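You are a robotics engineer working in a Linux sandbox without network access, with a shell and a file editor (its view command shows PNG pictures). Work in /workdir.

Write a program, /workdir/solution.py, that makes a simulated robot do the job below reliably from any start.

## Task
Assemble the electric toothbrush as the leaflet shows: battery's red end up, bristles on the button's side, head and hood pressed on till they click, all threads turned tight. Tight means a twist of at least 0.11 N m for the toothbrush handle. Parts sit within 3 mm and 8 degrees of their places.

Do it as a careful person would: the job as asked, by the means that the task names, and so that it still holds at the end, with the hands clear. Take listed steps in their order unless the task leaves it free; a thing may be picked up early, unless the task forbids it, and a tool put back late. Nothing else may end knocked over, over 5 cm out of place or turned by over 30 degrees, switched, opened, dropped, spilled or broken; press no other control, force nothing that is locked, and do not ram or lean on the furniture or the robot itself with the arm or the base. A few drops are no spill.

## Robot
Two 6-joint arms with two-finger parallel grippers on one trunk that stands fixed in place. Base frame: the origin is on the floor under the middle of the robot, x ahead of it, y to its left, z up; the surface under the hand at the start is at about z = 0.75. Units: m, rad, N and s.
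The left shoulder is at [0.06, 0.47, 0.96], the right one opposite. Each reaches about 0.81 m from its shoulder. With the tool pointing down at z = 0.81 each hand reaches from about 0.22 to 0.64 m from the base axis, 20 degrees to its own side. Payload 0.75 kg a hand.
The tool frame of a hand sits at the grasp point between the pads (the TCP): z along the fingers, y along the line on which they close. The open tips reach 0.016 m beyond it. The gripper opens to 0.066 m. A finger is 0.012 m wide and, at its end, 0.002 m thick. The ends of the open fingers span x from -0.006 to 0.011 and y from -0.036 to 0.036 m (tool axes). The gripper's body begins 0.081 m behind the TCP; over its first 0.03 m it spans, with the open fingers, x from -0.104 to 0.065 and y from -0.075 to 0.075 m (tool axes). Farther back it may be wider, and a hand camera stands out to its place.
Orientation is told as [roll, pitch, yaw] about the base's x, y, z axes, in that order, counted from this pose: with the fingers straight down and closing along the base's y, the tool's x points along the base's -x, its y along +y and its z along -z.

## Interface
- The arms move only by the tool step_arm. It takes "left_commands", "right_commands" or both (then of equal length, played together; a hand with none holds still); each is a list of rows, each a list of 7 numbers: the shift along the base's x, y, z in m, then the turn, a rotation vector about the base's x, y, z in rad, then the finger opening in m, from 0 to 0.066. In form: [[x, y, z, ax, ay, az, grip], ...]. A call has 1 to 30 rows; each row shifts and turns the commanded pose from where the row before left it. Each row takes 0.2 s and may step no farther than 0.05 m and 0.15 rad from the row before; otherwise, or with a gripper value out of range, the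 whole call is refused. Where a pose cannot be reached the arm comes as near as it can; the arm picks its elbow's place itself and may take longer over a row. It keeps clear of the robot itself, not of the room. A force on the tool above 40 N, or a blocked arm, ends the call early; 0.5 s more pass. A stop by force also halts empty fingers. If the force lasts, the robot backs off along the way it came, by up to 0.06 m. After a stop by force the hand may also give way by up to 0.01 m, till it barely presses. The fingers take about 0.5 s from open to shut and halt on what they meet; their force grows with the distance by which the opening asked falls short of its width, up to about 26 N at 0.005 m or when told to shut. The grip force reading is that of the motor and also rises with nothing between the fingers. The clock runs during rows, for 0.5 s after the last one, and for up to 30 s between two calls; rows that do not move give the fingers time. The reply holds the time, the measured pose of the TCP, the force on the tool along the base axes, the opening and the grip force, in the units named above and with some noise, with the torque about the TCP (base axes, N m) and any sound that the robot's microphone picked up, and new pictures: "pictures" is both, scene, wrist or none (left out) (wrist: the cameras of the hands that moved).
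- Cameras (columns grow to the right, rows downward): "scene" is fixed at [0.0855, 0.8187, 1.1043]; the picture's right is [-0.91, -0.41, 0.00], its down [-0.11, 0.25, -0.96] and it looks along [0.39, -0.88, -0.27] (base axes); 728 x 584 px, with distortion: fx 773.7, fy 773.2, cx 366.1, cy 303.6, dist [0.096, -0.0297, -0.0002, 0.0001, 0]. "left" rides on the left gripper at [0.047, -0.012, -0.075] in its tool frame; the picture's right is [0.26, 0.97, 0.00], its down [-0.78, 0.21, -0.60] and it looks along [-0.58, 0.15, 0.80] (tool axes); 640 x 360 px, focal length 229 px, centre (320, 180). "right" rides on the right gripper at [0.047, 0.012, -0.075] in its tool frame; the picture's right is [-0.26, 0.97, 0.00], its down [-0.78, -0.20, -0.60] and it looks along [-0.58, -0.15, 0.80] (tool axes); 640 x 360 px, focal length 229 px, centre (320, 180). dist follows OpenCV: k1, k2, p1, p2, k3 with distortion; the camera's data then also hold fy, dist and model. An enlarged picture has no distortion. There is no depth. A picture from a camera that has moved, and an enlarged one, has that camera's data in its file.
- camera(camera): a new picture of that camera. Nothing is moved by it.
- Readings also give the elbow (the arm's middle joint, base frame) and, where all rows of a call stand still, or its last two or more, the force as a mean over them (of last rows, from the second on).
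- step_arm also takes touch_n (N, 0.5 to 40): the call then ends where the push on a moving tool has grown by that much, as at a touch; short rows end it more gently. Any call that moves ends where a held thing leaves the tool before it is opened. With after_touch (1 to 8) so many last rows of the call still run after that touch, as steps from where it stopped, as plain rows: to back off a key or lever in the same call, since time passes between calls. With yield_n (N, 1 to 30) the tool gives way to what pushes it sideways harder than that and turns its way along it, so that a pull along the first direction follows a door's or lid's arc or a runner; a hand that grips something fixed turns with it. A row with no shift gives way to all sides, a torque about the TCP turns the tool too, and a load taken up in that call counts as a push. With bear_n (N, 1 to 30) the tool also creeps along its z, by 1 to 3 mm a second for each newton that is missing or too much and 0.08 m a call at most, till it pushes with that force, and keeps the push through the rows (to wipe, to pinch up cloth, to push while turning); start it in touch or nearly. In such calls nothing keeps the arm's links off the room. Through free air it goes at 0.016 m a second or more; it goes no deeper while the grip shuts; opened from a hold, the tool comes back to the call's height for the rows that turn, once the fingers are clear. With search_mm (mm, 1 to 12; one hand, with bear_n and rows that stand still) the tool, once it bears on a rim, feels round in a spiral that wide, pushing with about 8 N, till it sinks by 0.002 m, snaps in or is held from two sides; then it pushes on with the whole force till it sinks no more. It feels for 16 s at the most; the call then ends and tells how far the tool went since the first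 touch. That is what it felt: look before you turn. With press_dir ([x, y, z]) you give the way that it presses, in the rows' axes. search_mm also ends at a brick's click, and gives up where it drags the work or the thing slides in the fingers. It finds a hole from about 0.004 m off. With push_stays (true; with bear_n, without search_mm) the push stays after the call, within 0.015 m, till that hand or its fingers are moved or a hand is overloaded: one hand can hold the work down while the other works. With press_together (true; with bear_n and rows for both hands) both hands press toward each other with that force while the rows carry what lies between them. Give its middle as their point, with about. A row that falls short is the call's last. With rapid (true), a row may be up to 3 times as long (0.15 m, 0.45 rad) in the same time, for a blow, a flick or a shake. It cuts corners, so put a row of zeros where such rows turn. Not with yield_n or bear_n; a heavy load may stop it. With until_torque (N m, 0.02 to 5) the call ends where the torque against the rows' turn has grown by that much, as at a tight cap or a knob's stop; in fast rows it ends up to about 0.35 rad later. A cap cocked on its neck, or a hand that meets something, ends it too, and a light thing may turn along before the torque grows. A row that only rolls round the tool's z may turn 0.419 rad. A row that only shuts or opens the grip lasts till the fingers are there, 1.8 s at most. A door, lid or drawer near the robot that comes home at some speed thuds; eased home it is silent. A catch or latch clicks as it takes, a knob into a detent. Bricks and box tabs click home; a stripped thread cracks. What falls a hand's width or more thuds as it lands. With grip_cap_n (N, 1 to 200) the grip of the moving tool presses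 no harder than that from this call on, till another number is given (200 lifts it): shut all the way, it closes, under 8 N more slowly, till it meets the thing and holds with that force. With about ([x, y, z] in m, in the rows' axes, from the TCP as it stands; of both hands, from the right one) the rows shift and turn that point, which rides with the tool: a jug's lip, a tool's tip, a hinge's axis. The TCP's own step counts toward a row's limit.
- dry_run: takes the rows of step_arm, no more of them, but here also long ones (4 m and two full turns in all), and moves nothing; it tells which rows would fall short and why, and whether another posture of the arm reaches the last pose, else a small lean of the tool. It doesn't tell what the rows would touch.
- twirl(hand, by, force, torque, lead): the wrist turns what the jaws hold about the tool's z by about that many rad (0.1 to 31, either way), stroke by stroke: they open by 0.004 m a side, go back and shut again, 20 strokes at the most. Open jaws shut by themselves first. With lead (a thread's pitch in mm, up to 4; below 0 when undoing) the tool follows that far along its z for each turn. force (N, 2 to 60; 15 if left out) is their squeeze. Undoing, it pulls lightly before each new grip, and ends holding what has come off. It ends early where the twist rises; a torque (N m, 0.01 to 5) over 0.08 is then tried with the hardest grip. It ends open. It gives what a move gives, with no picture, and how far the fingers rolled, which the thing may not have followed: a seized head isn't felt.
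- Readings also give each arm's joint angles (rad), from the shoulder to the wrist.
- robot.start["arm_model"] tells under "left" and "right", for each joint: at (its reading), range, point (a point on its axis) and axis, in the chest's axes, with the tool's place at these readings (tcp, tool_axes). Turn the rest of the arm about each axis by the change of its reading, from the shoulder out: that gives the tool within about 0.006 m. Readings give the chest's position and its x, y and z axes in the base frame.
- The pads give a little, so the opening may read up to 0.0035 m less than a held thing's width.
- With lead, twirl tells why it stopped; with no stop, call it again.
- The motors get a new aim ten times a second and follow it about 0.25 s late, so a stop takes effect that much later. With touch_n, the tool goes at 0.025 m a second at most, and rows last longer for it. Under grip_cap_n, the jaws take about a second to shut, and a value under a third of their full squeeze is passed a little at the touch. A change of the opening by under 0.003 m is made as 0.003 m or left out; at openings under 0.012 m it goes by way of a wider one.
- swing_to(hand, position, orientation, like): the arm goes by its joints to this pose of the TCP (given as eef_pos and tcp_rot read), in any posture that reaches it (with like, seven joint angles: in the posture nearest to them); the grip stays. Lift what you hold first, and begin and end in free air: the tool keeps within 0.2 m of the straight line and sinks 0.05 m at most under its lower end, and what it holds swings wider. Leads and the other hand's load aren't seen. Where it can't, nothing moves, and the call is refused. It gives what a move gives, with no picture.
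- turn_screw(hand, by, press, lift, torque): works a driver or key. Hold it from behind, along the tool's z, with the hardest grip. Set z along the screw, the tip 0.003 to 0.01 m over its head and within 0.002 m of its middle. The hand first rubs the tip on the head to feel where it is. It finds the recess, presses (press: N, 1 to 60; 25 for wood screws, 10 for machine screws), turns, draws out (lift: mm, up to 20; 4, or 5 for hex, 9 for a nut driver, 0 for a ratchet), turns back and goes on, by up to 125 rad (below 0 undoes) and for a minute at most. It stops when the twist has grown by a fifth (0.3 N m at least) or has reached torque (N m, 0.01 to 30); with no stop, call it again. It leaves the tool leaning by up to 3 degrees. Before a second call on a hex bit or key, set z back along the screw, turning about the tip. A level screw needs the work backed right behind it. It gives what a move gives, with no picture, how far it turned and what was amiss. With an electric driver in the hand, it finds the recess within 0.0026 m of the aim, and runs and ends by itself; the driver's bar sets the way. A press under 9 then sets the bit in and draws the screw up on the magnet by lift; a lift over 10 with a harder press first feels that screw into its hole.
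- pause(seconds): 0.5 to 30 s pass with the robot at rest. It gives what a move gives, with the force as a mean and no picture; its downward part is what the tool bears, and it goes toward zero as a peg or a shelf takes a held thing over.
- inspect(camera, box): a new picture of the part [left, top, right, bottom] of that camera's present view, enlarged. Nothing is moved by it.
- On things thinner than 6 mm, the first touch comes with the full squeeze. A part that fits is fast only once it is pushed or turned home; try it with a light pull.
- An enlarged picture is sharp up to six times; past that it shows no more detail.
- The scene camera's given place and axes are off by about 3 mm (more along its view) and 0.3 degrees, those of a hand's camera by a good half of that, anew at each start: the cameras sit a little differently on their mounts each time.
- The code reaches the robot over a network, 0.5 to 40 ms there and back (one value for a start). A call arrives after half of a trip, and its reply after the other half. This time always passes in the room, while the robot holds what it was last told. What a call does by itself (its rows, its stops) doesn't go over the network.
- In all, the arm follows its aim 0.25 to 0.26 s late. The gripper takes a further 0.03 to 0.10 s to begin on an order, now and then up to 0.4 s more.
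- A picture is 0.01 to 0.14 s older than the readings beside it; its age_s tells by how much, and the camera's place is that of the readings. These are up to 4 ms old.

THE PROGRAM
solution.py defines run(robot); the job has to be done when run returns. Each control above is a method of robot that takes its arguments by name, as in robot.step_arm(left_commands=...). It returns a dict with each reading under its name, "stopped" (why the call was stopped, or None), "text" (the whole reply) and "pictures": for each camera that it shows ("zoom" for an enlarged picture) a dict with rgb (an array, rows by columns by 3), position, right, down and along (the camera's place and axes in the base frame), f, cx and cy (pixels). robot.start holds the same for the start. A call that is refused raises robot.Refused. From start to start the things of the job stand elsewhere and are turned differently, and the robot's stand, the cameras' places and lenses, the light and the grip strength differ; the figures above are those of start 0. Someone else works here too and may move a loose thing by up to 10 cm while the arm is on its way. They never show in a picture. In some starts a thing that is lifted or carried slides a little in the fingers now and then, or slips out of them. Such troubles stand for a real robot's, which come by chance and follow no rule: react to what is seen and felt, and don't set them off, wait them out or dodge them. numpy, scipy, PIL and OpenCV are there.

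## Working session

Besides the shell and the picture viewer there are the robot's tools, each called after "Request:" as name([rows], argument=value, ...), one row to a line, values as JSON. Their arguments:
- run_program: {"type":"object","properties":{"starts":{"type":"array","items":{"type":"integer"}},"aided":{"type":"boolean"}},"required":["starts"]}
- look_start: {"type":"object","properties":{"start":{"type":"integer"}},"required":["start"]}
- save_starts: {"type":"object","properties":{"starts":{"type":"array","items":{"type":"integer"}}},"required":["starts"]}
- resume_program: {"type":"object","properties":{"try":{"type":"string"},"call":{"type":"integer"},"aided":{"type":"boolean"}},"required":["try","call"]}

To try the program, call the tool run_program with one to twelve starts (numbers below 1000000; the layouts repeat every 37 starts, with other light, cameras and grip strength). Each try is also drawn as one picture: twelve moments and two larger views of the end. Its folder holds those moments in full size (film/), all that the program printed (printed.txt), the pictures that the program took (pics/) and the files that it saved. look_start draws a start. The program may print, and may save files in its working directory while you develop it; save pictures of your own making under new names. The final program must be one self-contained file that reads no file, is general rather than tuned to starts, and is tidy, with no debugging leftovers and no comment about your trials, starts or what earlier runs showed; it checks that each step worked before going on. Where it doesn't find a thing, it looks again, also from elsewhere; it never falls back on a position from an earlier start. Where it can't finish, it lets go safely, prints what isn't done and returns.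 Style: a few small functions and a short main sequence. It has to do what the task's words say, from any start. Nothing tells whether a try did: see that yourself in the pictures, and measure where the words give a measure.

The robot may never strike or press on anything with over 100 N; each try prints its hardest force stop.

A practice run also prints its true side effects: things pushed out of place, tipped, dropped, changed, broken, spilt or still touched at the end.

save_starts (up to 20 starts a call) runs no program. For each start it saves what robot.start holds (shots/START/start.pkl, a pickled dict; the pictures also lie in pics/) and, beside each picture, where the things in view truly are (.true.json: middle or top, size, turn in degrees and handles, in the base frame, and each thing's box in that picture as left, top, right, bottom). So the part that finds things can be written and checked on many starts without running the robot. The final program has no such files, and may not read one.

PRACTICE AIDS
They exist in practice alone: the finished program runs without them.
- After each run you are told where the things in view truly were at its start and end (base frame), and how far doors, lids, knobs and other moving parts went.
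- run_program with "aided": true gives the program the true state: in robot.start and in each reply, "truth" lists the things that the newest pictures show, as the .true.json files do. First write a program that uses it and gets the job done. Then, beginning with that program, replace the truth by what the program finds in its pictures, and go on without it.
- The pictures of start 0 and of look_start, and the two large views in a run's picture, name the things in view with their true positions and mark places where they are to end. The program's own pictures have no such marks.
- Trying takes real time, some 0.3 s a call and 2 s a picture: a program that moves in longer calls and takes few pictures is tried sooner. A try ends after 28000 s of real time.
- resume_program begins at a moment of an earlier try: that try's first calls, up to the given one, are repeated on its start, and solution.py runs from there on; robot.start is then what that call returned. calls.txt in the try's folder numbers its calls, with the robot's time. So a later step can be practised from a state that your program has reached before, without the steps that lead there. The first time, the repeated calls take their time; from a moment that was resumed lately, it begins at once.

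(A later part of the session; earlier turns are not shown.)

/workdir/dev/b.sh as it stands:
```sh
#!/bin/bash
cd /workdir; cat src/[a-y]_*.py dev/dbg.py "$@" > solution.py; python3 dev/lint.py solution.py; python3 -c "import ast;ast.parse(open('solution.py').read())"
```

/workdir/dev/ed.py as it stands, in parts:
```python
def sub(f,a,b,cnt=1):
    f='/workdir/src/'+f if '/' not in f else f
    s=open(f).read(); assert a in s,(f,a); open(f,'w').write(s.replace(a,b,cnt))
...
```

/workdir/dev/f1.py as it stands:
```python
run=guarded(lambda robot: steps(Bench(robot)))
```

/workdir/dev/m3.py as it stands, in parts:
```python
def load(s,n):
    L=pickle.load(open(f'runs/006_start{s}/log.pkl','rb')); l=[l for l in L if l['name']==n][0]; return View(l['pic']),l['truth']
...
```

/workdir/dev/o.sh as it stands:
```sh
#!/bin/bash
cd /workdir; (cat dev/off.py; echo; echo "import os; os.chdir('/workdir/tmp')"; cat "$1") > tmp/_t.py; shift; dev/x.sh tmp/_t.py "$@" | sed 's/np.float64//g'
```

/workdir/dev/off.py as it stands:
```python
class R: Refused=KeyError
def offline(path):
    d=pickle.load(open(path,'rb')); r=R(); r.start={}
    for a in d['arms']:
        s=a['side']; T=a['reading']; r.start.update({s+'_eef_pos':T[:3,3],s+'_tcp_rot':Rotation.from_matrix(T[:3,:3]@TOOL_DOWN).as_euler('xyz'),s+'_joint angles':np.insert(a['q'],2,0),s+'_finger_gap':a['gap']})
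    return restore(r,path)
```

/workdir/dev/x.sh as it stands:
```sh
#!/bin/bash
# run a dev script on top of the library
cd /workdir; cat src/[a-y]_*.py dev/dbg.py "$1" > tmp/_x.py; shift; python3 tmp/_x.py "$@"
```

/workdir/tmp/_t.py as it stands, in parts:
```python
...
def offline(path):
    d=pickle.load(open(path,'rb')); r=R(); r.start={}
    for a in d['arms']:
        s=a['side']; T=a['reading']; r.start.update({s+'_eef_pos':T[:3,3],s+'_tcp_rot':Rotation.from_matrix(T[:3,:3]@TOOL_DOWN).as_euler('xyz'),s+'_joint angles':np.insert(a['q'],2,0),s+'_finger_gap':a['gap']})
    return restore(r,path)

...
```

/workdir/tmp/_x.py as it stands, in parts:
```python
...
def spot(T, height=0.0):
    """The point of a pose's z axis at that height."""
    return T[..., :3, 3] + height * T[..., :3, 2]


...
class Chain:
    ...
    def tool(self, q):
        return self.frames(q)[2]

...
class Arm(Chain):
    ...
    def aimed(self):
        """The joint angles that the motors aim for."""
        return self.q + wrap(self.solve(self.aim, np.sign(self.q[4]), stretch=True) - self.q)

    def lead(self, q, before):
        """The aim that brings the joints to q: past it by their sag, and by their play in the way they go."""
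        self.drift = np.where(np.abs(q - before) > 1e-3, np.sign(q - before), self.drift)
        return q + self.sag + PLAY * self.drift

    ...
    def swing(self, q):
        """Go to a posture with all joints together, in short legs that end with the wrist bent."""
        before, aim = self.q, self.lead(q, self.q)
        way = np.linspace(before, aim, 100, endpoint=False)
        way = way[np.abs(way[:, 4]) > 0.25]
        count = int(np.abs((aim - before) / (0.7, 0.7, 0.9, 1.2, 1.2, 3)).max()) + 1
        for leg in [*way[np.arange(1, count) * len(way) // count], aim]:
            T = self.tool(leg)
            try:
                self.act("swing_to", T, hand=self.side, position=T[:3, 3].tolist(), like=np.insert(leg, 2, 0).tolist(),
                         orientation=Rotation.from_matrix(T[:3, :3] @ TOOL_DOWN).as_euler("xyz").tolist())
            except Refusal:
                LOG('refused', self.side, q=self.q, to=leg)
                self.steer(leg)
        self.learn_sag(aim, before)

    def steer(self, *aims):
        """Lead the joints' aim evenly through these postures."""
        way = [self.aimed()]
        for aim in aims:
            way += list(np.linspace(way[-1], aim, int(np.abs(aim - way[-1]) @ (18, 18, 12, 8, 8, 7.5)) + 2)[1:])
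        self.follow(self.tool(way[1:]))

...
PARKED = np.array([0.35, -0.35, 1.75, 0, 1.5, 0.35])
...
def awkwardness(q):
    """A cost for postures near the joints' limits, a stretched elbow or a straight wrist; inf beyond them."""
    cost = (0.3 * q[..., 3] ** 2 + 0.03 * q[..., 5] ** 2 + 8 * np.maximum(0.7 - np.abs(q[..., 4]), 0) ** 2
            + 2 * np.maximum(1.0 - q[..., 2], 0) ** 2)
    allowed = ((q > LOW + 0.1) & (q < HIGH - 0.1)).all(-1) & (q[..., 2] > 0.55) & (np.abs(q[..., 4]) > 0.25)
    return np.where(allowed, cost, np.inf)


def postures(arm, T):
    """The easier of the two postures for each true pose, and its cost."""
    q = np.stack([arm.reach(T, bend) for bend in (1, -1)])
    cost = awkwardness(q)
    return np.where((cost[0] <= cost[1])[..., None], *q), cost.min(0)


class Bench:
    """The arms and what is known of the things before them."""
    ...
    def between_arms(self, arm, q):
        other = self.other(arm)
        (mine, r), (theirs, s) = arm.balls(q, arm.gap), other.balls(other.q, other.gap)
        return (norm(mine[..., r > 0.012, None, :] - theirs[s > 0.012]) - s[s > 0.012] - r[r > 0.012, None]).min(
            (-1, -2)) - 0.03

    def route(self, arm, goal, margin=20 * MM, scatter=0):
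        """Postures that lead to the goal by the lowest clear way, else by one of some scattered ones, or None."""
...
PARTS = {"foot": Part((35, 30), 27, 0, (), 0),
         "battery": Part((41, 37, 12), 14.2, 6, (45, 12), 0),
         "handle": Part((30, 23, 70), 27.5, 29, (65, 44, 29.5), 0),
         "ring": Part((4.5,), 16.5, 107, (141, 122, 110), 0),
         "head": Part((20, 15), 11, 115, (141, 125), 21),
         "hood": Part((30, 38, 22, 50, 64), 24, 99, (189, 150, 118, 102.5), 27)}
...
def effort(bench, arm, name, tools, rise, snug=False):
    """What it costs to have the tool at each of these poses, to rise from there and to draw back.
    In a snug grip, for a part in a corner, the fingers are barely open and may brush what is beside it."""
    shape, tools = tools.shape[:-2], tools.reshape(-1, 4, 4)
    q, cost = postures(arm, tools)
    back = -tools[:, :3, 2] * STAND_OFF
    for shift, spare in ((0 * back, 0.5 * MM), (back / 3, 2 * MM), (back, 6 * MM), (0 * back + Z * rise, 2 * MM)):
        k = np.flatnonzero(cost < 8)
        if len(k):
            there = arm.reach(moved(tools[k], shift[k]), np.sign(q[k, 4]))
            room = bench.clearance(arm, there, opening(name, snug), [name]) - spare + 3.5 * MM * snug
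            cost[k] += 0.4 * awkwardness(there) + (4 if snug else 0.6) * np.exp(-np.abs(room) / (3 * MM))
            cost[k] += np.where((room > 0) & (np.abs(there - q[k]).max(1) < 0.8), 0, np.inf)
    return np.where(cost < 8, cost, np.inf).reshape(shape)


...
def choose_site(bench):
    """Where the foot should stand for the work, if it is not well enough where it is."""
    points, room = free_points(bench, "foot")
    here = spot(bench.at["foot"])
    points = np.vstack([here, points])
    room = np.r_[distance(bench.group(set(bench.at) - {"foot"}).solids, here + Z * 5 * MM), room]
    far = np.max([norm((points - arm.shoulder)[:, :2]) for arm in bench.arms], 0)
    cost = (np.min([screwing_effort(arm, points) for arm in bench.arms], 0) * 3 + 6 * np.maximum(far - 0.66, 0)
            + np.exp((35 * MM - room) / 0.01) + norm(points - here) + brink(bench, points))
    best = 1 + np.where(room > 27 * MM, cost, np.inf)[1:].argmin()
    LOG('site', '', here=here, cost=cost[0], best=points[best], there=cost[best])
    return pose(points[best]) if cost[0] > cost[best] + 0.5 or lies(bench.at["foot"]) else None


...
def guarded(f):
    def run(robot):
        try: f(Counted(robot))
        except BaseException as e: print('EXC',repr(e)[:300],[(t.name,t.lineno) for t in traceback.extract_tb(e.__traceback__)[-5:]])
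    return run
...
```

```bash
cd /workdir && cat > tmp/t1.py <<'E'
for k in ('s7','head_held','head_brought','m546','m556','m569','m576'):
    b=offline(f'/workdir/runs/060_start1038/keep_{k}.pkl')
    print(k,{n:(spot(T)*1e3).round().tolist() for n,T in b.at.items() if n in PARTS})
    for a in b.arms:
        print('  ',a.side,a.q.round(2),'aim',a.aimed().round(2),a.load,(spot(a.T)*1e3).round(), 'awk',awkwardness(a.q).round(2))
E
dev/o.sh tmp/t1.py; sed -n 1,12p runs/060_start1038/log.txt | cut -c1-250; grep -E "site|AT " runs/060_start1038/log.txt; grep -n "swing_to" runs/060_start1038/log.txt | cut -c1-900 | head -1; ls runs/060_start1038 | head -30
```

```text
s7 {'head': [444.0, -65.0, 759.0], 'hood': [454.0, -86.0, 772.0], 'foot': [475.0, 141.0, 750.0]}
   left [0.66 0.35 1.57 0.04 0.86 0.13] aim [0.67 0.32 1.57 0.05 0.86 0.13] None [458. 157. 931.] awk 0.0
   right [ 0.95  0.65  2.    0.05 -1.    0.97] aim [ 0.96  0.65  2.01  0.05 -1.01  0.97] None [390.   2. 876.] awk 0.03
head_held {'foot': [475.0, 138.0, 750.0], 'hood': [454.0, -86.0, 772.0]}
   left [0.65 0.68 1.05 0.09 1.4  0.96] aim [0.65 0.64 1.03 0.09 1.4  0.95] None [476. 138. 909.] awk 0.03
   right [ 0.84  0.59  2.22 -0.24 -0.65  0.14] aim [ 0.84  0.59  2.21 -0.24 -0.66  0.14] head [353. -85. 777.] awk 0.04
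head_brought {'foot': [475.0, 138.0, 750.0], 'hood': [454.0, -86.0, 772.0]}
   left [ 0.47  0.44  2.58 -0.16 -1.39  1.53] aim [ 0.48  0.44  2.58 -0.16 -1.4   1.53] None [402. 238. 894.] awk 0.08
   right [ 1.05  0.93  0.78 -0.58  0.6   0.81] aim [ 1.05  0.92  0.78 -0.59  0.59  0.81] head [472. 135. 940.] awk 0.3
m546 {'foot': [476.0, 138.0, 750.0], 'hood': [454.0, -86.0, 772.0]}
   left [ 0.47  0.44  2.58 -0.16 -1.39  1.53] aim [ 0.48  0.44  2.58 -0.16 -1.4   1.53] None [402. 238. 894.] awk 0.08
   right [ 1.11  1.11  0.47 -0.77  0.86  1.05] aim [ 1.11  1.08  0.43 -0.76  0.88  1.04] head [475. 139. 928.] awk inf
m556 {'foot': [476.0, 138.0, 750.0]}
   left [-0.05 -0.2   2.28  0.78  0.59  2.05] aim [-0.05 -0.2   2.28  0.78  0.58  2.06] None [427. 416. 966.] awk 0.4
   right [ 1.12  1.13  0.43 -0.77  0.86  1.04] aim [ 1.11  1.11  0.46 -0.76  0.86  1.05] head [473. 146. 936.] awk inf
m569 {'foot': [476.0, 138.0, 750.0]}
   left [ 0.08 -0.24  2.12  0.06  1.29 -1.22] aim [ 0.07 -0.26  2.11  0.07  1.29 -1.23] None [324. 452. 976.] awk 0.05
   right [ 1.13  1.23  0.2  -0.74  0.9   0.97] aim [ 1.13  1.17  0.32 -0.76  0.87  1.01] head [471. 159. 956.] awk inf
m576 {'foot': [476.0, 138.0, 750.0]}
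   left [ 0.51 -0.04  1.97  0.19  1.13  0.16] aim [ 0.51 -0.05  1.96  0.2   1.12  0.16] None [348. 284. 961.] awk 0.01
   right [ 1.14  1.21  0.24 -0.76  0.87  0.97] aim [ 1.13  1.18  0.31 -0.77  0.86  1.01] head [468. 164. 953.] awk inf
- landmark leaflet 0.42 at=[656.5,128.8,750.0]
- landmark boards [0.58, 0.56] at=[[463.6,305.8,750.3],[444.3,-66.0,750.4]]
- landmark foot 0.47 at=[480.9,138.9,749.9]
- landmark leaflet 0.4 at=[655.8,126.5,750.8]
- landmark boards [0.64, 0.64] at=[[464.0,305.5,750.1],[444.9,-65.0,750.4]]
- landmark foot 0.84 at=[481.2,138.3,750.0]
- edge  0.78 y=-369.1 front=-275.1
- find ring 0.75 at=[427.7,-7.5,770.3] axis=[0.0,0.0,1.0]
- find battery 0.59 at=[448.5,250.9,783.3] axis=[0.0,-0.0,1.0]
- find battery 0.24 at=[566.7,-165.4,753.5] axis=[0.06,1.0,-0.02]
- find battery 0.24 at=[453.1,261.1,767.8] axis=[0.37,0.93,0.04]
- find battery 0.23 at=[567.9,-115.5,755.1] axis=[0.01,-1.0,-0.05]
   AT {'foot': [481, 138, 768], 'ring': [426, -9, 770], 'battery': [448, 249, 783], 'handle': [538, 249, 764], 'head': [444, -65, 791], 'hood': [433, -122, 771]}
- site  here=[0.48,0.14,0.75] cost=0.52 best=[0.4,0.1,0.75] there=0.16
261:   !554 swing_to {'stopped': 'stopped (right hand): the force on the tool passed its limit at 40 N (the readings are from after the stop); the commanded pose is now the measured one', 'stopped (right hand)': 'the force on the tool passed its limit at 40 N (the readings are from after the stop); the commanded pose is now the measured one'}
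calls.txt
film
film.png
keep_battery_brought.pkl
keep_battery_held.pkl
keep_both.pkl
keep_handle_brought.pkl
keep_handle_held.pkl
keep_head_brought.pkl
keep_head_held.pkl
keep_m546.pkl
keep_m556.pkl
keep_m569.pkl
keep_m576.pkl
keep_ring_brought.pkl
keep_ring_held.pkl
keep_s1.pkl
keep_s2.pkl
keep_s3.pkl
keep_s4.pkl
keep_s5.pkl
keep_s6.pkl
keep_s7.pkl
log.txt
pics
printed.txt
solution.py
v000.jpg
v000.pkl
v001.jpg
```

```bash
cd /workdir && cat > tmp/t1.py <<'E'
import glob,collections
D=collections.defaultdict(list)
for f in sorted(glob.glob('/workdir/runs/0[56]*/keep_*_*.pkl')):
    d=pickle.load(open(f,'rb'))
    for a in d['arms']:
        if a['load']: D[f.split('keep_')[1][:-4]].append((round(float(a['q'][2]),2),f.split('/')[3][-4:]))
for k,v in D.items(): print(k,len(v),sorted(v)[:7])
E
dev/o.sh tmp/t1.py; grep -h "^- site" runs/05[5-9]*/log.txt runs/06*/log.txt | sort | uniq | cut -c1-120 | awk '{print $3,$4,$5,$6}' | sort -t= -k3 -n | tail -50
```

```text
battery_brought 38 [(0.95, '1053'), (0.96, '1016'), (0.98, '1020'), (0.98, '1040'), (1.03, 't117'), (1.1, '1058'), (1.12, '1039')]
battery_held 38 [(0.86, '1023'), (1.03, '1019'), (1.05, '1024'), (1.11, '1036'), (1.13, '1033'), (1.23, '1061'), (1.26, '1025')]
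handle_brought 37 [(1.42, '1018'), (1.72, '1034'), (1.84, '1041'), (1.85, '1019'), (1.95, '1026'), (1.99, 't127'), (2.0, '1016')]
handle_held 37 [(1.07, '1028'), (1.25, '1017'), (1.33, '1019'), (1.4, '1024'), (1.43, '1034'), (1.44, '1018'), (1.46, 't127')]
head_brought 34 [(0.57, 't126'), (0.69, '1017'), (0.69, '1027'), (0.78, '1038'), (0.8, '1033'), (0.8, '1037'), (0.85, 't124')]
head_held 34 [(0.81, '1040'), (0.83, '1030'), (0.89, '1021'), (0.89, '1039'), (0.9, '1034'), (0.9, '1058'), (0.92, 't117')]
hood_brought 31 [(0.76, '1021'), (0.8, '1040'), (0.86, '1028'), (1.26, '1061'), (1.31, '1029'), (1.46, '1030'), (1.51, '1039')]
hood_held 31 [(0.73, '1021'), (0.78, 't125'), (0.86, '1033'), (0.88, '1040'), (0.97, '1035'), (0.98, '1019'), (0.98, 't118')]
ring_brought 36 [(0.78, '1017'), (0.95, '1019'), (0.99, '1025'), (1.05, '1023'), (1.08, '1041'), (1.09, '1016'), (1.09, '1031')]
ring_held 36 [(0.85, 't126'), (0.89, '1040'), (0.95, 't124'), (1.0, '1017'), (1.02, '1031'), (1.03, '1024'), (1.03, '1061')]
here=[0.45,0.04,0.75] cost=inf best=[0.37,0.04,0.75] there=0.13
here=[0.49,-0.04,0.77] cost=inf best=[0.36,0.03,0.75] there=0.18
here=[0.49,0.02,0.75] cost=inf best=[0.37,-0.03,0.75] there=0.26
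here=[0.5,-0.01,0.75] cost=inf best=[0.37,-0.03,0.75] there=0.35
here=[0.5,0.07,0.75] cost=inf best=[0.42,0.08,0.75] there=0.08
here=[0.36,0.06,0.75] cost=0.02 best=[0.37,0.05,0.75] there=0.03
here=[0.39,0.07,0.75] cost=0.04 best=[0.39,0.07,0.75] there=0.04
here=[0.37,0.03,0.75] cost=0.05 best=[0.37,0.03,0.75] there=0.05
here=[0.36,0.06,0.75] cost=0.08 best=[0.38,0.07,0.75] there=0.06
here=[0.32,-0.01,0.75] cost=0.1 best=[0.32,0.0,0.75] there=0.04
here=[0.32,-0.01,0.75] cost=0.13 best=[0.32,-0.0,0.75] there=0.07
here=[0.33,0.1,0.75] cost=0.19 best=[0.34,0.09,0.75] there=0.08
here=[0.33,0.1,0.75] cost=0.2 best=[0.34,0.09,0.75] there=0.07
here=[0.33,0.1,0.75] cost=0.2 best=[0.35,0.09,0.75] there=0.07
here=[0.39,0.03,0.75] cost=0.22 best=[0.37,0.03,0.75] there=0.1
here=[0.41,0.13,0.75] cost=0.31 best=[0.41,0.09,0.75] there=0.11
here=[0.37,0.1,0.75] cost=0.32 best=[0.39,0.1,0.75] there=0.14
here=[0.37,0.1,0.75] cost=0.33 best=[0.39,0.1,0.75] there=0.15
here=[0.37,-0.04,0.75] cost=0.4 best=[0.38,-0.03,0.75] there=0.26
here=[0.42,0.14,0.75] cost=0.42 best=[0.34,0.13,0.75] there=0.21
here=[0.42,0.1,0.75] cost=0.48 best=[0.37,0.11,0.75] there=0.17
here=[0.42,0.1,0.75] cost=0.49 best=[0.36,0.11,0.75] there=0.18
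here=[0.38,0.02,0.77] cost=0.5 best=[0.4,0.06,0.75] there=0.1
here=[0.41,0.16,0.75] cost=0.52 best=[0.32,0.13,0.75] there=0.25
here=[0.46,0.16,0.75] cost=0.52 best=[0.38,0.14,0.75] there=0.33
here=[0.48,0.14,0.75] cost=0.52 best=[0.4,0.1,0.75] there=0.16
here=[0.4,0.17,0.75] cost=0.54 best=[0.4,0.16,0.75] there=0.5
here=[0.5,0.14,0.75] cost=0.64 best=[0.42,0.08,0.75] there=0.15
here=[0.45,0.07,0.77] cost=0.67 best=[0.41,0.06,0.75] there=0.08
here=[0.39,0.21,0.75] cost=0.74 best=[0.37,0.2,0.75] there=0.62
here=[0.49,0.17,0.75] cost=0.75 best=[0.36,0.12,0.75] there=0.4
here=[0.39,0.02,0.75] cost=0.77 best=[0.38,-0.03,0.75] there=0.14
here=[0.49,0.17,0.75] cost=0.77 best=[0.45,0.17,0.75] there=0.66
here=[0.45,0.04,0.75] cost=1.1 best=[0.43,0.06,0.75] there=0.04
here=[0.41,0.11,0.75] cost=1.2 best=[0.37,0.12,0.75] there=0.19
here=[0.4,0.15,0.75] cost=1.9 best=[0.33,0.13,0.75] there=0.16
here=[0.42,0.12,0.75] cost=4.3 best=[0.32,0.14,0.75] there=0.15
here=[0.38,0.11,0.75] cost=7.5 best=[0.34,0.14,0.75] there=0.35
```

```bash
cd /workdir && cat > dev/t_str.py <<'E'
def trial(robot):
    b=Bench(robot); a=b.arms[1]; b.arms[0].swing(PARKED)
    base=np.array([0.6,0.55,1.1,-0.5,0.7,0.8])
    a.swing(base)
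    def show(t): print(t,a.q.round(2),a.reply['right_force'],a.reply['stopped'] and 'STOP')
    for e in (0.8,0.65,0.55,0.45,0.35,0.25):
        for how in ('steer','swing'):
            try:
                q=base.copy(); q[2]=e; q[1]=0.55+(1.1-e)/2
                a.steer(a.lead(q,a.q)); show(f'in {e}')
                if how=='swing': a.swing(PARKED); show(' out swing'); a.swing(base)
                else:
                    q[2]+=0.06; a.steer(a.lead(q,a.q)); show(' small')
                    a.steer(a.lead(base,a.q)); show(' out steer')
            except Mishap as m:
                show(' '+how+' '+str(m)[:40])
                for k in range(4):
                    try:
                        q=a.q.copy(); q[2]+=0.5; q[1]-=0.25
                        a.steer(a.lead(q,a.q)); show(' escape'); a.swing(base); break
                    except Mishap as m: show(' escape failed')
run=guarded(trial)
E
dev/b.sh dev/t_str.py
```

```text
(no output)
```

```bash
cd /workdir && sed -i 's/base=np.array(\[0.6,/base=np.array([0.8,/' dev/t_str.py && dev/b.sh dev/t_str.py
```

```text
(no output)
```

Request:
run_program(starts=[1038])

```text
start 1038: the program ran to its end; ended at 99 s after 50 calls; force stops 0; side effects: none; picture: runs/061_start1038/film.png
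truly, at the start (base frame, m): toothbrush foot middle [0.48, 0.128, 0.768], turned -75.0 degrees; toothbrush battery middle [0.448, 0.239, 0.783], turned -152.0 degrees; colour ring middle [0.427, -0.014, 0.77], turned -74.0 degrees; toothbrush handle middle [0.538, 0.239, 0.763], turned -18.0 degrees; brush head middle [0.444, -0.072, 0.79], turned -74.0 degrees; toothbrush hood middle [0.434, -0.129, 0.77], turned 151.0 degrees; battery board middle [0.464, 0.293, 0.767], turned -95.0 degrees; brush head board middle [0.444, -0.072, 0.762], turned -74.0 degrees; toothbrush leaflet middle [0.656, 0.116, 0.883], turned -91.0 degrees; right desk drawer middle [0.49, 0.147, 0.649], slid to 0.0 (shut 0.0, open 0.35)
truly, at the end (base frame, m): toothbrush foot middle [0.48, 0.128, 0.768], turned -75.0 degrees; toothbrush battery middle [0.448, 0.239, 0.783], turned -152.0 degrees; colour ring middle [0.427, -0.014, 0.77], turned -74.0 degrees; toothbrush handle middle [0.538, 0.239, 0.763], turned -18.0 degrees; brush head middle [0.444, -0.072, 0.79], turned -74.0 degrees; toothbrush hood middle [0.434, -0.129, 0.77], turned 151.0 degrees; toothbrush leaflet middle [0.656, 0.116, 0.883], turned -91.0 degrees; brush head board middle [0.444, -0.072, 0.762], turned -74.0 degrees; round cap middle [0.834, 0.05, 0.829], turned -82.0 degrees; pointed cap middle [0.827, 0.085, 0.841], turned -90.0 degrees; cooling lotion bottle middle [0.834, 0.05, 0.788], turned -82.0 degrees; saline bottle middle [0.827, 0.085, 0.787], turned -90.0 degrees; battery board middle [0.464, 0.293, 0.767], turned -95.0 degrees; right desk drawer middle [0.49, 0.147, 0.649], slid to 0.0 (shut 0.0, open 0.35); sprayer top middle [0.895, 0.135, 0.798], turned -80.0 degrees
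truly, parts that move: right desk drawer slides from 0 (shut) to 350 (open) mm: 0 at the start, 0 to 0 on the way, 0 at the end
in 0.8 [ 0.8   0.7   0.8  -0.51  0.7   0.81] [-7.0, -6.9, -0.2] None
 small [ 0.8   0.7   0.86 -0.5   0.7   0.8 ] [-0.6, 0.6, 3.1] None
 out steer [ 0.8   0.56  1.1  -0.5   0.7   0.8 ] [12.0, 13.8, 0.7] None
in 0.8 [ 0.8   0.7   0.81 -0.5   0.7   0.8 ] [-11.4, -11.1, -2.9] None
 out swing [ 0.35 -0.37  1.75 -0.    1.5   0.35] [5.7, 2.0, 4.2] None
in 0.65 [ 0.8   0.78  0.65 -0.51  0.69  0.8 ] [4.6, 4.1, 3.0] None
 small [ 0.8   0.78  0.7  -0.51  0.71  0.8 ] [12.5, 13.0, 2.0] None
 out steer [ 0.8   0.56  1.1  -0.51  0.7   0.81] [11.6, 12.4, 1.5] None
in 0.65 [ 0.8   0.78  0.65 -0.5   0.7   0.8 ] [-12.5, -12.6, -3.3] None
 out swing [ 0.35 -0.37  1.75 -0.01  1.49  0.35] [6.5, 2.4, 3.2] None
in 0.55 [ 0.8   0.83  0.54 -0.49  0.71  0.79] [-12.7, -13.8, -3.8] None
 small [ 0.8   0.84  0.61 -0.5   0.7   0.8 ] [17.4, 19.5, 2.1] None
 out steer [ 0.8   0.56  1.09 -0.5   0.72  0.79] [12.0, 12.6, 1.9] None
in 0.55 [ 0.8   0.83  0.53 -0.49  0.71  0.79] [-11.9, -13.6, -2.6] None
 out swing [ 0.35 -0.36  1.74  0.    1.51  0.35] [5.6, 3.3, 4.5] None
in 0.45 [ 0.8   0.88  0.45 -0.51  0.71  0.8 ] [-10.5, -12.3, -3.0] None
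 small [ 0.8   0.88  0.52 -0.5   0.7   0.81] [-6.7, -8.2, -0.5] None
 out steer [ 0.8   0.56  1.1  -0.5   0.71  0.8 ] [13.1, 12.7, 0.3] None
in 0.45 [ 0.8   0.88  0.45 -0.5   0.7   0.8 ] [-11.3, -13.1, -3.9] None
 out swing [ 0.35 -0.36  1.75  0.    1.5   0.35] [6.2, 3.4, 3.4] None
in 0.35 [ 0.8   0.91  0.39 -0.52  0.67  0.82] [-2.0, -1.8, 0.9] None
 small [ 0.8   0.93  0.42 -0.5   0.7   0.8 ] [-4.0, -4.2, 0.4] None
 out steer [ 0.8   0.56  1.1  -0.5   0.7   0.8 ] [10.7, 12.8, -0.2] None
in 0.35 [ 0.8   0.93  0.35 -0.5   0.7   0.79] [-9.7, -10.9, -2.0] None
 out swing [ 0.35 -0.36  1.75 -0.01  1.49  0.35] [6.0, 2.7, 3.5] None
in 0.25 [ 0.8   0.95  0.3  -0.5   0.68  0.81] [0.9, 2.2, 2.5] None
 small [ 0.8   0.96  0.35 -0.5   0.69  0.8 ] [0.5, 0.3, 1.6] None
 out steer [ 0.8   0.56  1.1  -0.5   0.71  0.8 ] [13.2, 11.9, 1.1] None
in 0.25 [ 0.8   0.98  0.23 -0.5   0.7   0.8 ] [-0.5, -0.8, 2.0] None
 out swing [ 0.34 -0.36  1.74  0.01  1.5   0.34] [7.0, 2.1, 3.8] None
```

```bash
cd /workdir && cat > tmp/t1.py <<'E'
for k in ('m556','m569','m576'):
    b=offline(f'/workdir/runs/060_start1038/keep_{k}.pkl')
    a=b.arms[1]; b.unexplored=0.1
    print(k,a.q,b.route(a,PARKED), a.sag, b.between_arms(a,a.q))
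E
dev/o.sh tmp/t1.py; ls runs/060_start1038/film runs/060_start1038/pics | tail -30
```

```text
m556 [ 1.119  1.126  0.428 -0.766  0.855  1.037] [array([ 0.35, -0.35,  1.75,  0.  ,  1.5 ,  0.35])] [-0.    -0.014 -0.007 -0.002 -0.003 -0.001] 0.14192357758709348
m569 [ 1.129  1.225  0.199 -0.742  0.897  0.97 ] [array([ 0.35, -0.35,  1.75,  0.  ,  1.5 ,  0.35])] [-0.    -0.014 -0.007 -0.002 -0.003 -0.001] 0.11191696969844883
m576 [ 1.136  1.213  0.236 -0.757  0.869  0.974] [array([ 0.35, -0.35,  1.75,  0.  ,  1.5 ,  0.35])] [-0.    -0.014 -0.007 -0.002 -0.003 -0.001] -0.0004930671581282811
551_zoom.json
551_zoom.png
555_zoom.json
555_zoom.png
575_zoom.json
575_zoom.png
576_zoom.json
576_zoom.png
577_zoom.json
577_zoom.png
583_zoom.json
583_zoom.png
584_zoom.json
584_zoom.png
585_scene.json
585_scene.png
592_left.json
592_left.png
595_scene.json
595_scene.png
602_left.json
602_left.png
605_left.json
605_left.png
608_scene.json
608_scene.png
612_left.json
612_left.png
615_scene.json
615_scene.png
```

```bash
cd /workdir && cat > dev/t_str.py <<'E'
def trial(robot):
    b=Bench(robot); a=b.arms[1]; b.arms[0].swing(PARKED)
    far=np.array([1.119,1.126,0.428,-0.766,0.855,1.037]); near=far+(0,-0.35,0.6,0,0,0)
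    def show(t): print(t,a.q.round(2),a.reply['right_force'],a.reply['right_moment'],a.reply['stopped'] and 'STOP')
    a.swing(near-(0,.2,0,0,0,0))
    for how in ('swing','steps','steer','swing','bend'):
        try:
            a.swing(near); a.steer(a.lead(far,a.q)); show('in')
            if how=='swing': a.swing(PARKED); show(' out swing'); a.swing(near-(0,.2,0,0,0,0))
            elif how=='steps':
                for q in np.linspace(far,near,9)[1:]: a.steer(a.lead(q,a.q)); show('  step')
            elif how=='steer': a.steer(a.lead(far+(PARKED-far)/2,a.q)); show(' out steer')
            else: a.swing(near); show(' out bend'); a.swing(PARKED); show(' out bend')
        except Mishap as m:
            show(' '+how+' '+str(m)[:40])
            for k in range(4):
                try:
                    q=a.q.copy(); q[2]+=0.5; q[1]-=0.25
                    a.steer(a.lead(q,a.q)); show(' escape'); break
                except Mishap as m: show(' escape failed')
run=guarded(trial)
E
dev/b.sh dev/t_str.py
```

```text
(no output)
```

Request:
run_program(starts=[1038])

```text
start 1038: the program ran to its end; ended at 54 s after 29 calls; force stops 2, the hardest at 40 N; side effects: none; picture: runs/062_start1038/film.png
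truly, at the start (base frame, m): toothbrush foot middle [0.48, 0.128, 0.768], turned -75.0 degrees; toothbrush battery middle [0.448, 0.239, 0.783], turned -152.0 degrees; colour ring middle [0.427, -0.014, 0.77], turned -74.0 degrees; toothbrush handle middle [0.538, 0.239, 0.763], turned -18.0 degrees; brush head middle [0.444, -0.072, 0.79], turned -74.0 degrees; toothbrush hood middle [0.434, -0.129, 0.77], turned 151.0 degrees; battery board middle [0.464, 0.293, 0.767], turned -95.0 degrees; brush head board middle [0.444, -0.072, 0.762], turned -74.0 degrees; toothbrush leaflet middle [0.656, 0.116, 0.883], turned -91.0 degrees; right desk drawer middle [0.49, 0.147, 0.649], slid to 0.0 (shut 0.0, open 0.35)
truly, at the end (base frame, m): toothbrush foot middle [0.48, 0.128, 0.768], turned -75.0 degrees; toothbrush battery middle [0.448, 0.239, 0.783], turned -152.0 degrees; colour ring middle [0.427, -0.014, 0.77], turned -74.0 degrees; toothbrush handle middle [0.538, 0.239, 0.763], turned -18.0 degrees; brush head middle [0.444, -0.072, 0.79], turned -74.0 degrees; toothbrush hood middle [0.434, -0.129, 0.77], turned 151.0 degrees; battery board middle [0.464, 0.293, 0.767], turned -95.0 degrees
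truly, parts that move: right desk drawer slides from 0 (shut) to 350 (open) mm: 0 at the start, 0 to 0 on the way, 0 at the end
in [ 1.12  1.15  0.4  -0.76  0.87  1.02] [1.1, 4.8, 0.9] [-0.13, 0.12, -0.11] None
 swing the right arm stopped: stopped (right ha [ 1.01  1.    0.61 -0.65  0.97  0.92] [-5.7, -6.7, 3.2] [-0.19, 0.24, -0.17] STOP
 escape [ 1.03  0.74  1.1  -0.65  0.96  0.93] [8.6, 15.0, -2.6] [-0.11, -0.09, -0.02] None
in [ 1.12  1.12  0.45 -0.77  0.85  1.04] [-7.8, -16.7, 1.7] [0.05, -0.15, 0.06] None
  step [ 1.12  1.09  0.52 -0.77  0.86  1.04] [5.4, 10.5, -4.6] [0.08, 0.01, 0.0] None
  step [ 1.12  1.05  0.58 -0.77  0.85  1.04] [10.5, 23.2, -3.6] [-0.13, 0.05, -0.13] None
  step [ 1.12  1.01  0.65 -0.76  0.86  1.03] [10.8, 20.8, -4.0] [0.11, -0.09, 0.1] None
  step [ 1.12  0.96  0.73 -0.77  0.85  1.04] [9.9, 20.7, -2.5] [-0.03, -0.08, 0.0] None
  step [ 1.12  0.92  0.81 -0.77  0.86  1.04] [9.8, 19.9, -2.7] [0.02, 0.06, 0.0] None
  step [ 1.12  0.87  0.88 -0.77  0.85  1.04] [8.2, 19.6, -2.9] [-0.16, 0.09, -0.16] None
  step [ 1.12  0.83  0.96 -0.77  0.85  1.04] [8.6, 17.6, -3.2] [0.0, -0.01, 0.0] None
  step [ 1.12  0.78  1.03 -0.76  0.86  1.03] [7.8, 16.4, -2.5] [-0.01, 0.06, -0.05] None
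in [ 1.12  1.15  0.4  -0.77  0.86  1.03] [-4.7, -12.0, 0.5] [0.08, -0.09, 0.1] None
 out steer [ 0.73  0.39  1.1  -0.38  1.18  0.7 ] [9.3, 7.6, 2.1] [0.07, -0.2, 0.06] None
in [ 1.12  1.13  0.41 -0.75  0.86  1.02] [-3.1, -7.9, 1.1] [-0.11, 0.17, -0.1] None
 swing the right arm stopped: stopped (right ha [ 1.06  1.06  0.57 -0.66  0.92  0.94] [-7.4, -7.2, -1.4] [-0.16, 0.03, -0.2] STOP
 escape [ 1.04  0.79  1.06 -0.67  0.92  0.93] [8.6, 15.7, -2.8] [0.0, 0.06, 0.0] None
in [ 1.12  1.13  0.43 -0.77  0.86  1.04] [3.8, 5.8, 1.7] [-0.03, 0.13, -0.13] None
 out bend [ 1.12  0.78  1.03 -0.76  0.84  1.03] [7.5, 15.7, -3.0] [0.09, -0.05, 0.08] None
 out bend [ 0.35 -0.37  1.74 -0.    1.5   0.35] [5.6, 2.5, 3.7] [0.0, -0.24, -0.07] None
```

```bash
cd /workdir && cat dev/ed.py; cp -r src tmp/src_062; cat > tmp/ed74.py <<'E'
from ed import *
sub('e_arm','''        """Go to a posture with all joints together, in short legs that end with the wrist bent."""
''','''        """Go to a posture with all joints together, in short legs that end with the wrist bent.
        Go slowly while the arm is stretched, where the joints' friction reads as a great force."""
''')
sub('e_arm','''            T = self.tool(leg)
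            try:
''','''            T = self.tool(leg)
            if min(self.q[2], leg[2] + 0.1) < 0.75 and self.q[4] * leg[4] > 0:
                self.steer(leg)
                continue
            try:
''')
sub('j_grips','''    q, cost = postures(arm, tools)
    back =''','''    q, cost = postures(arm, tools)
    cost += 6 * np.fmax(1 - q[:, 2], 0) ** 2
    back =''')
sub('j_grips','* 3 + 6 * np.maximum(far - 0.66, 0)','* 3 + 10 * np.maximum(far - 0.66, 0)')
E
PYTHONPATH=dev python3 tmp/ed74.py; dev/b.sh dev/f1.py
```

```text
def sub(f,a,b,cnt=1):
    f='/workdir/src/'+f if '/' not in f else f
    s=open(f).read(); assert a in s,(f,a); open(f,'w').write(s.replace(a,b,cnt))
def cut(f,a,b,new):
    f='/workdir/src/'+f if '/' not in f else f
    s=open(f).read(); i=s.index(a); j=s.index(b,i) if b else len(s); open(f,'w').write(s[:i]+new+s[j:])
Traceback (most recent call last):
  File "/workdir/tmp/ed74.py", line 2, in <module>
    sub('e_arm','''        """Go to a posture with all joints together, in short legs that end with the wrist bent."""
    ~~~^^^^^^^^^^^^^^^^^^^^^^^^^^^^^^^^^^^^^^^^^^^^^^^^^^^^^^^^^^^^^^^^^^^^^^^^^^^^^^^^^^^^^^^^^^^^^^^^^^^^^^^^^^^^^^^
    ''','''        """Go to a posture with all joints together, in short legs that end with the wrist bent.
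    ^^^^^^^^^^^^^^^^^^^^^^^^^^^^^^^^^^^^^^^^^^^^^^^^^^^^^^^^^^^^^^^^^^^^^^^^^^^^^^^^^^^^^^^^^^^^^^^^^^^^^^^
            Go slowly while the arm is stretched, where the joints' friction reads as a great force."""
            ^^^^^^^^^^^^^^^^^^^^^^^^^^^^^^^^^^^^^^^^^^^^^^^^^^^^^^^^^^^^^^^^^^^^^^^^^^^^^^^^^^^^^^^^^^^
    ''')
    ^^^^
  File "/workdir/dev/ed.py", line 3, in sub
    s=open(f).read(); assert a in s,(f,a); open(f,'w').write(s.replace(a,b,cnt))
      ~~~~^^^
FileNotFoundError: [Errno 2] No such file or directory: '/workdir/src/e_arm'
```

```bash
cd /workdir && sed -i "s/'e_arm'/'e_arm.py'/; s/'j_grips'/'j_grips.py'/" tmp/ed74.py && PYTHONPATH=dev python3 tmp/ed74.py; dev/b.sh dev/f1.py; diff -r src tmp/src_062
```

```text
diff -r src/e_arm.py tmp/src_062/e_arm.py
166,167c166
<         """Go to a posture with all joints together, in short legs that end with the wrist bent.
<         Go slowly while the arm is stretched, where the joints' friction reads as a great force."""
---
>         """Go to a posture with all joints together, in short legs that end with the wrist bent."""
174,176d172
<             if min(self.q[2], leg[2] + 0.1) < 0.75 and self.q[4] * leg[4] > 0:
<                 self.steer(leg)
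<                 continue
diff -r src/j_grips.py tmp/src_062/j_grips.py
54d53
<     cost += 6 * np.fmax(1 - q[:, 2], 0) ** 2
125c124
<     cost = (np.min([screwing_effort(arm, points) for arm in bench.arms], 0) * 3 + 10 * np.maximum(far - 0.66, 0)
---
>     cost = (np.min([screwing_effort(arm, points) for arm in bench.arms], 0) * 3 + 6 * np.maximum(far - 0.66, 0)
```

Request:
run_program(starts=[1038,1042,1043,1044,1045,1046])

```text
start 1038: the program ran to its end; ended at 784 s after 691 calls; force stops 0; side effects: none; picture: runs/063_start1038/film.png
truly, at the start (base frame, m): toothbrush foot middle [0.48, 0.128, 0.768], turned -75.0 degrees; toothbrush battery middle [0.448, 0.239, 0.783], turned -152.0 degrees; colour ring middle [0.427, -0.014, 0.77], turned -74.0 degrees; toothbrush handle middle [0.538, 0.239, 0.763], turned -18.0 degrees; brush head middle [0.444, -0.072, 0.79], turned -74.0 degrees; toothbrush hood middle [0.434, -0.129, 0.77], turned 151.0 degrees; battery board middle [0.464, 0.293, 0.767], turned -95.0 degrees; brush head board middle [0.444, -0.072, 0.762], turned -74.0 degrees; toothbrush leaflet middle [0.656, 0.116, 0.883], turned -91.0 degrees; right desk drawer middle [0.49, 0.147, 0.649], slid to 0.0 (shut 0.0, open 0.35)
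truly, at the end (base frame, m): toothbrush foot middle [0.396, 0.09, 0.768], turned -52.0 degrees; colour ring middle [0.396, 0.09, 0.861], turned 100.0 degrees; toothbrush handle middle [0.396, 0.09, 0.828], turned -15.0 degrees; brush head middle [0.395, 0.089, 0.897], turned -14.0 degrees; toothbrush hood middle [0.396, 0.09, 0.892], turned -148.0 degrees; battery board middle [0.464, 0.293, 0.767], turned -95.0 degrees
truly, parts that move: right desk drawer slides from 0 (shut) to 350 (open) mm: 0 at the start, 0 to 0 on the way, 0 at the end; laptop lid turns from 0 (shut) to 135 (open) degrees: -0 at the start, -0 to -0 on the way, -0 at the end; left desk drawer slides from 0 (shut) to 350 (open) mm: 0 at the start, 0 to 0 on the way, 0 at the end; hand soap pump slides from 0 (shut) to 13 (open) mm: -0 at the start, -0 to -0 on the way, -0 at the end
0@0 1@57 2@95 3@168 4@242 5@320 6@398 7@456 8@541 DONE

start 1042: the program ran to its end; ended at 677 s after 629 calls; force stops 0; side effects: none; picture: runs/063_start1042/film.png
truly, at the start (base frame, m): toothbrush foot middle [0.416, 0.066, 0.768], turned -87.0 degrees; toothbrush battery middle [0.42, 0.248, 0.775], turned 124.0 degrees; colour ring middle [0.38, -0.049, 0.77], turned -111.0 degrees; toothbrush handle middle [0.324, 0.226, 0.771], turned -83.0 degrees; brush head middle [0.358, -0.105, 0.79], turned -111.0 degrees; toothbrush hood middle [0.36, -0.164, 0.77], turned 152.0 degrees; battery board middle [0.359, 0.259, 0.767], turned -93.0 degrees; brush head board middle [0.359, -0.105, 0.762], turned -111.0 degrees; toothbrush leaflet middle [0.553, 0.02, 0.883], turned -91.0 degrees
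truly, at the end (base frame, m): toothbrush foot middle [0.416, 0.071, 0.768], turned 111.0 degrees; colour ring middle [0.416, 0.071, 0.861], turned -109.0 degrees; toothbrush handle middle [0.416, 0.071, 0.828], turned -39.0 degrees; brush head middle [0.415, 0.07, 0.897], turned -40.0 degrees; toothbrush hood middle [0.416, 0.071, 0.892], turned -133.0 degrees; battery board middle [0.359, 0.259, 0.767], turned -93.0 degrees
truly, parts that move: laptop lid turns from 0 (shut) to 135 (open) degrees: -0 at the start, -0 to -0 on the way, -0 at the end; right desk drawer slides from 0 (shut) to 350 (open) mm: 0 at the start, 0 to 0 on the way, 0 at the end
0@0 1@55 2@56 3@112 4@171 5@249 6@329 7@386 8@531 DONE

start 1043: the program ran to its end; ended at 785 s after 688 calls; force stops 0; side effects: none; picture: runs/063_start1043/film.png
truly, at the start (base frame, m): toothbrush foot middle [0.443, 0.164, 0.768], turned -86.0 degrees; toothbrush battery middle [0.37, 0.334, 0.775], turned 123.0 degrees; colour ring middle [0.397, 0.032, 0.77], turned -82.0 degrees; toothbrush handle middle [0.468, 0.259, 0.77], turned -67.0 degrees; brush head middle [0.405, -0.027, 0.79], turned -82.0 degrees; toothbrush hood middle [0.414, -0.087, 0.8], turned -82.0 degrees; brush head board middle [0.405, -0.027, 0.762], turned -82.0 degrees; battery board middle [0.42, 0.3, 0.767], turned -90.0 degrees; toothbrush leaflet middle [0.615, 0.14, 0.883], turned -90.0 degrees; hand soap pump middle [0.776, -0.036, 0.937], slid to -0.0 (shut 0.0, open 0.013)
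truly, at the end (base frame, m): toothbrush foot middle [0.356, 0.159, 0.768], turned 24.0 degrees; colour ring middle [0.357, 0.159, 0.861], turned 133.0 degrees; toothbrush handle middle [0.356, 0.159, 0.828], turned -127.0 degrees; brush head middle [0.356, 0.16, 0.897], turned -126.0 degrees; toothbrush hood middle [0.356, 0.159, 0.892], turned -165.0 degrees; battery board middle [0.42, 0.3, 0.767], turned -90.0 degrees
truly, parts that move: hand soap pump slides from 0 (shut) to 13 (open) mm: -0 at the start, -0 to -0 on the way, -0 at the end; right desk drawer slides from 0 (shut) to 350 (open) mm: 0 at the start, 0 to 0 on the way, 0 at the end; left desk drawer slides from 0 (shut) to 350 (open) mm: 0 at the start, 0 to 0 on the way, 0 at the end; laptop lid turns from 0 (shut) to 135 (open) degrees: -0 at the start, -0 to -0 on the way, -0 at the end
0@0 1@56 Mishap: the fingers missed the foot
2@127 3@186 4@264 5@345 6@416 7@476 8@573 DONE

start 1044: the program ran to its end; ended at 791 s after 729 calls; force stops 0; side effects: none; picture: runs/063_start1044/film.png
truly, at the start (base frame, m): toothbrush foot middle [0.389, 0.067, 0.768], turned -78.0 degrees; toothbrush battery middle [0.399, 0.116, 0.757], turned -114.0 degrees; colour ring middle [0.341, -0.047, 0.77], turned -75.0 degrees; toothbrush handle middle [0.258, 0.177, 0.763], turned -127.0 degrees; brush head middle [0.355, -0.105, 0.79], turned -75.0 degrees; toothbrush hood middle [0.371, -0.163, 0.8], turned -75.0 degrees; brush head board middle [0.356, -0.105, 0.762], turned -75.0 degrees; battery board middle [0.372, 0.26, 0.767], turned -97.0 degrees; toothbrush leaflet middle [0.552, 0.051, 0.883], turned -88.0 degrees; crumpled tissue middle [0.622, 0.419,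 0.757], its own corners [[0.555, 0.432, 0.76], [0.608, 0.355, 0.758], [0.688, 0.399, 0.756], [0.653, 0.486, 0.755]], 74% lying open
truly, at the end (base frame, m): toothbrush foot middle [0.386, 0.07, 0.768], turned 92.0 degrees; colour ring middle [0.386, 0.07, 0.861], turned -116.0 degrees; toothbrush handle middle [0.386, 0.07, 0.828], turned -16.0 degrees; brush head middle [0.386, 0.069, 0.897], turned -17.0 degrees; toothbrush hood middle [0.386, 0.07, 0.892], turned -160.0 degrees; battery board middle [0.372, 0.26, 0.767], turned -97.0 degrees
truly, parts that move: laptop lid turns from 0 (shut) to 135 (open) degrees: -0 at the start, -0 to -0 on the way, -0 at the end; right desk drawer slides from 0 (shut) to 350 (open) mm: 0 at the start, 0 to 0 on the way, 0 at the end
0@0 1@57 2@58 3@169 4@233 5@325 6@414 7@474 8@584 DONE

start 1045: the program ran to its end; ended at 1384 s after 1191 calls; force stops 0; side effects: none; picture: runs/063_start1045/film.png
truly, at the start (base frame, m): toothbrush foot middle [0.368, 0.104, 0.768], turned -90.0 degrees; toothbrush battery middle [0.286, 0.323, 0.783], turned 41.0 degrees; colour ring middle [0.32, -0.003, 0.77], turned -91.0 degrees; toothbrush handle middle [0.369, 0.314, 0.763], turned 23.0 degrees; brush head middle [0.319, -0.063, 0.79], turned -91.0 degrees; toothbrush hood middle [0.297, -0.107, 0.77], turned 43.0 degrees; brush head board middle [0.319, -0.063, 0.762], turned -91.0 degrees; toothbrush leaflet middle [0.506, 0.124, 0.883], turned -92.0 degrees; hand soap pump middle [0.676, -0.086, 0.937], slid to -0.0 (shut 0.0, open 0.013); hand soap bottle collar middle [0.684, -0.093, 0.836], turned -132.0 degrees; battery board middle [0.308, 0.274, 0.767], turned -62.0 degrees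; hand soap bottle middle [0.684, -0.093, 0.828], turned -132.0 degrees; round cap middle [0.683, 0.001, 0.829], turned -82.0 degrees; pointed cap middle [0.677, 0.035, 0.841], turned -90.0 degrees; cooling lotion bottle middle [0.683, 0.001, 0.788], turned -82.0 degrees; saline bottle middle [0.677, 0.035, 0.787], turned -90.0 degrees
truly, at the end (base frame, m): toothbrush foot middle [0.333, 0.127, 0.768], turned -121.0 degrees; colour ring middle [0.333, 0.127, 0.861], turned 25.0 degrees; toothbrush handle middle [0.333, 0.127, 0.828], turned -133.0 degrees; brush head middle [0.333, 0.128, 0.897], turned -132.0 degrees; toothbrush hood middle [0.333, 0.127, 0.892], turned 84.0 degrees; battery board middle [0.308, 0.274, 0.767], turned -62.0 degrees; toothbrush leaflet middle [0.51, 0.124, 0.883], turned -91.0 degrees; crumpled tissue middle [0.572, 0.419, 0.757], its own corners [[0.505, 0.432, 0.76], [0.558, 0.355, 0.758], [0.638, 0.399, 0.756], [0.603, 0.486, 0.755]], 74% lying open
truly, parts that move: hand soap pump slides from 0 (shut) to 13 (open) mm: -0 at the start, -0 to -0 on the way, -0 at the end; laptop lid turns from 0 (shut) to 135 (open) degrees: -0 at the start, -0 to -0 on the way, -0 at the end
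0@0 1@77 Mishap: the fingers missed the foot
2@202 3@260 4@353 5@432 6@511 7@569 8@707 Mishap: the toothbrush is not where it was
DONE

start 1046: the program ran to its end; ended at 735 s after 677 calls; force stops 0; side effects: none; picture: runs/063_start1046/film.png
truly, at the start (base frame, m): toothbrush foot middle [0.475, -0.017, 0.768], turned -73.0 degrees; toothbrush battery middle [0.471, 0.138, 0.783], turned -104.0 degrees; colour ring middle [0.452, -0.142, 0.77], turned -81.0 degrees; toothbrush handle middle [0.396, -0.01, 0.763], turned -114.0 degrees; brush head middle [0.461, -0.202, 0.79], turned -81.0 degrees; toothbrush hood middle [0.428, -0.247, 0.77], turned 127.0 degrees; brush head board middle [0.462, -0.202, 0.762], turned -81.0 degrees; battery board middle [0.431, 0.162, 0.767], turned -82.0 degrees; toothbrush leaflet middle [0.633, -0.05, 0.883], turned -90.0 degrees
truly, at the end (base frame, m): toothbrush foot middle [0.352, -0.082, 0.768], turned -6.0 degrees; colour ring middle [0.352, -0.082, 0.861], turned 141.0 degrees; toothbrush handle middle [0.352, -0.082, 0.828], turned -23.0 degrees; brush head middle [0.351, -0.083, 0.897], turned -22.0 degrees; toothbrush hood middle [0.352, -0.082, 0.892], turned -72.0 degrees; brush head board middle [0.462, -0.202, 0.762], turned -81.0 degrees; battery board middle [0.431, 0.162, 0.767], turned -82.0 degrees
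truly, parts that move: right desk drawer slides from 0 (shut) to 350 (open) mm: 0 at the start, 0 to 0 on the way, 0 at the end; hand soap pump slides from 0 (shut) to 13 (open) mm: -0 at the start, -0 to -0 on the way, -0 at the end; sprayer button slides from 0 (shut) to 4 (open) mm: -0 at the start, -0 to -0 on the way, -0 at the end
0@0 1@50 2@90 3@161 4@261 5@340 6@417 7@472 8@572 DONE
```

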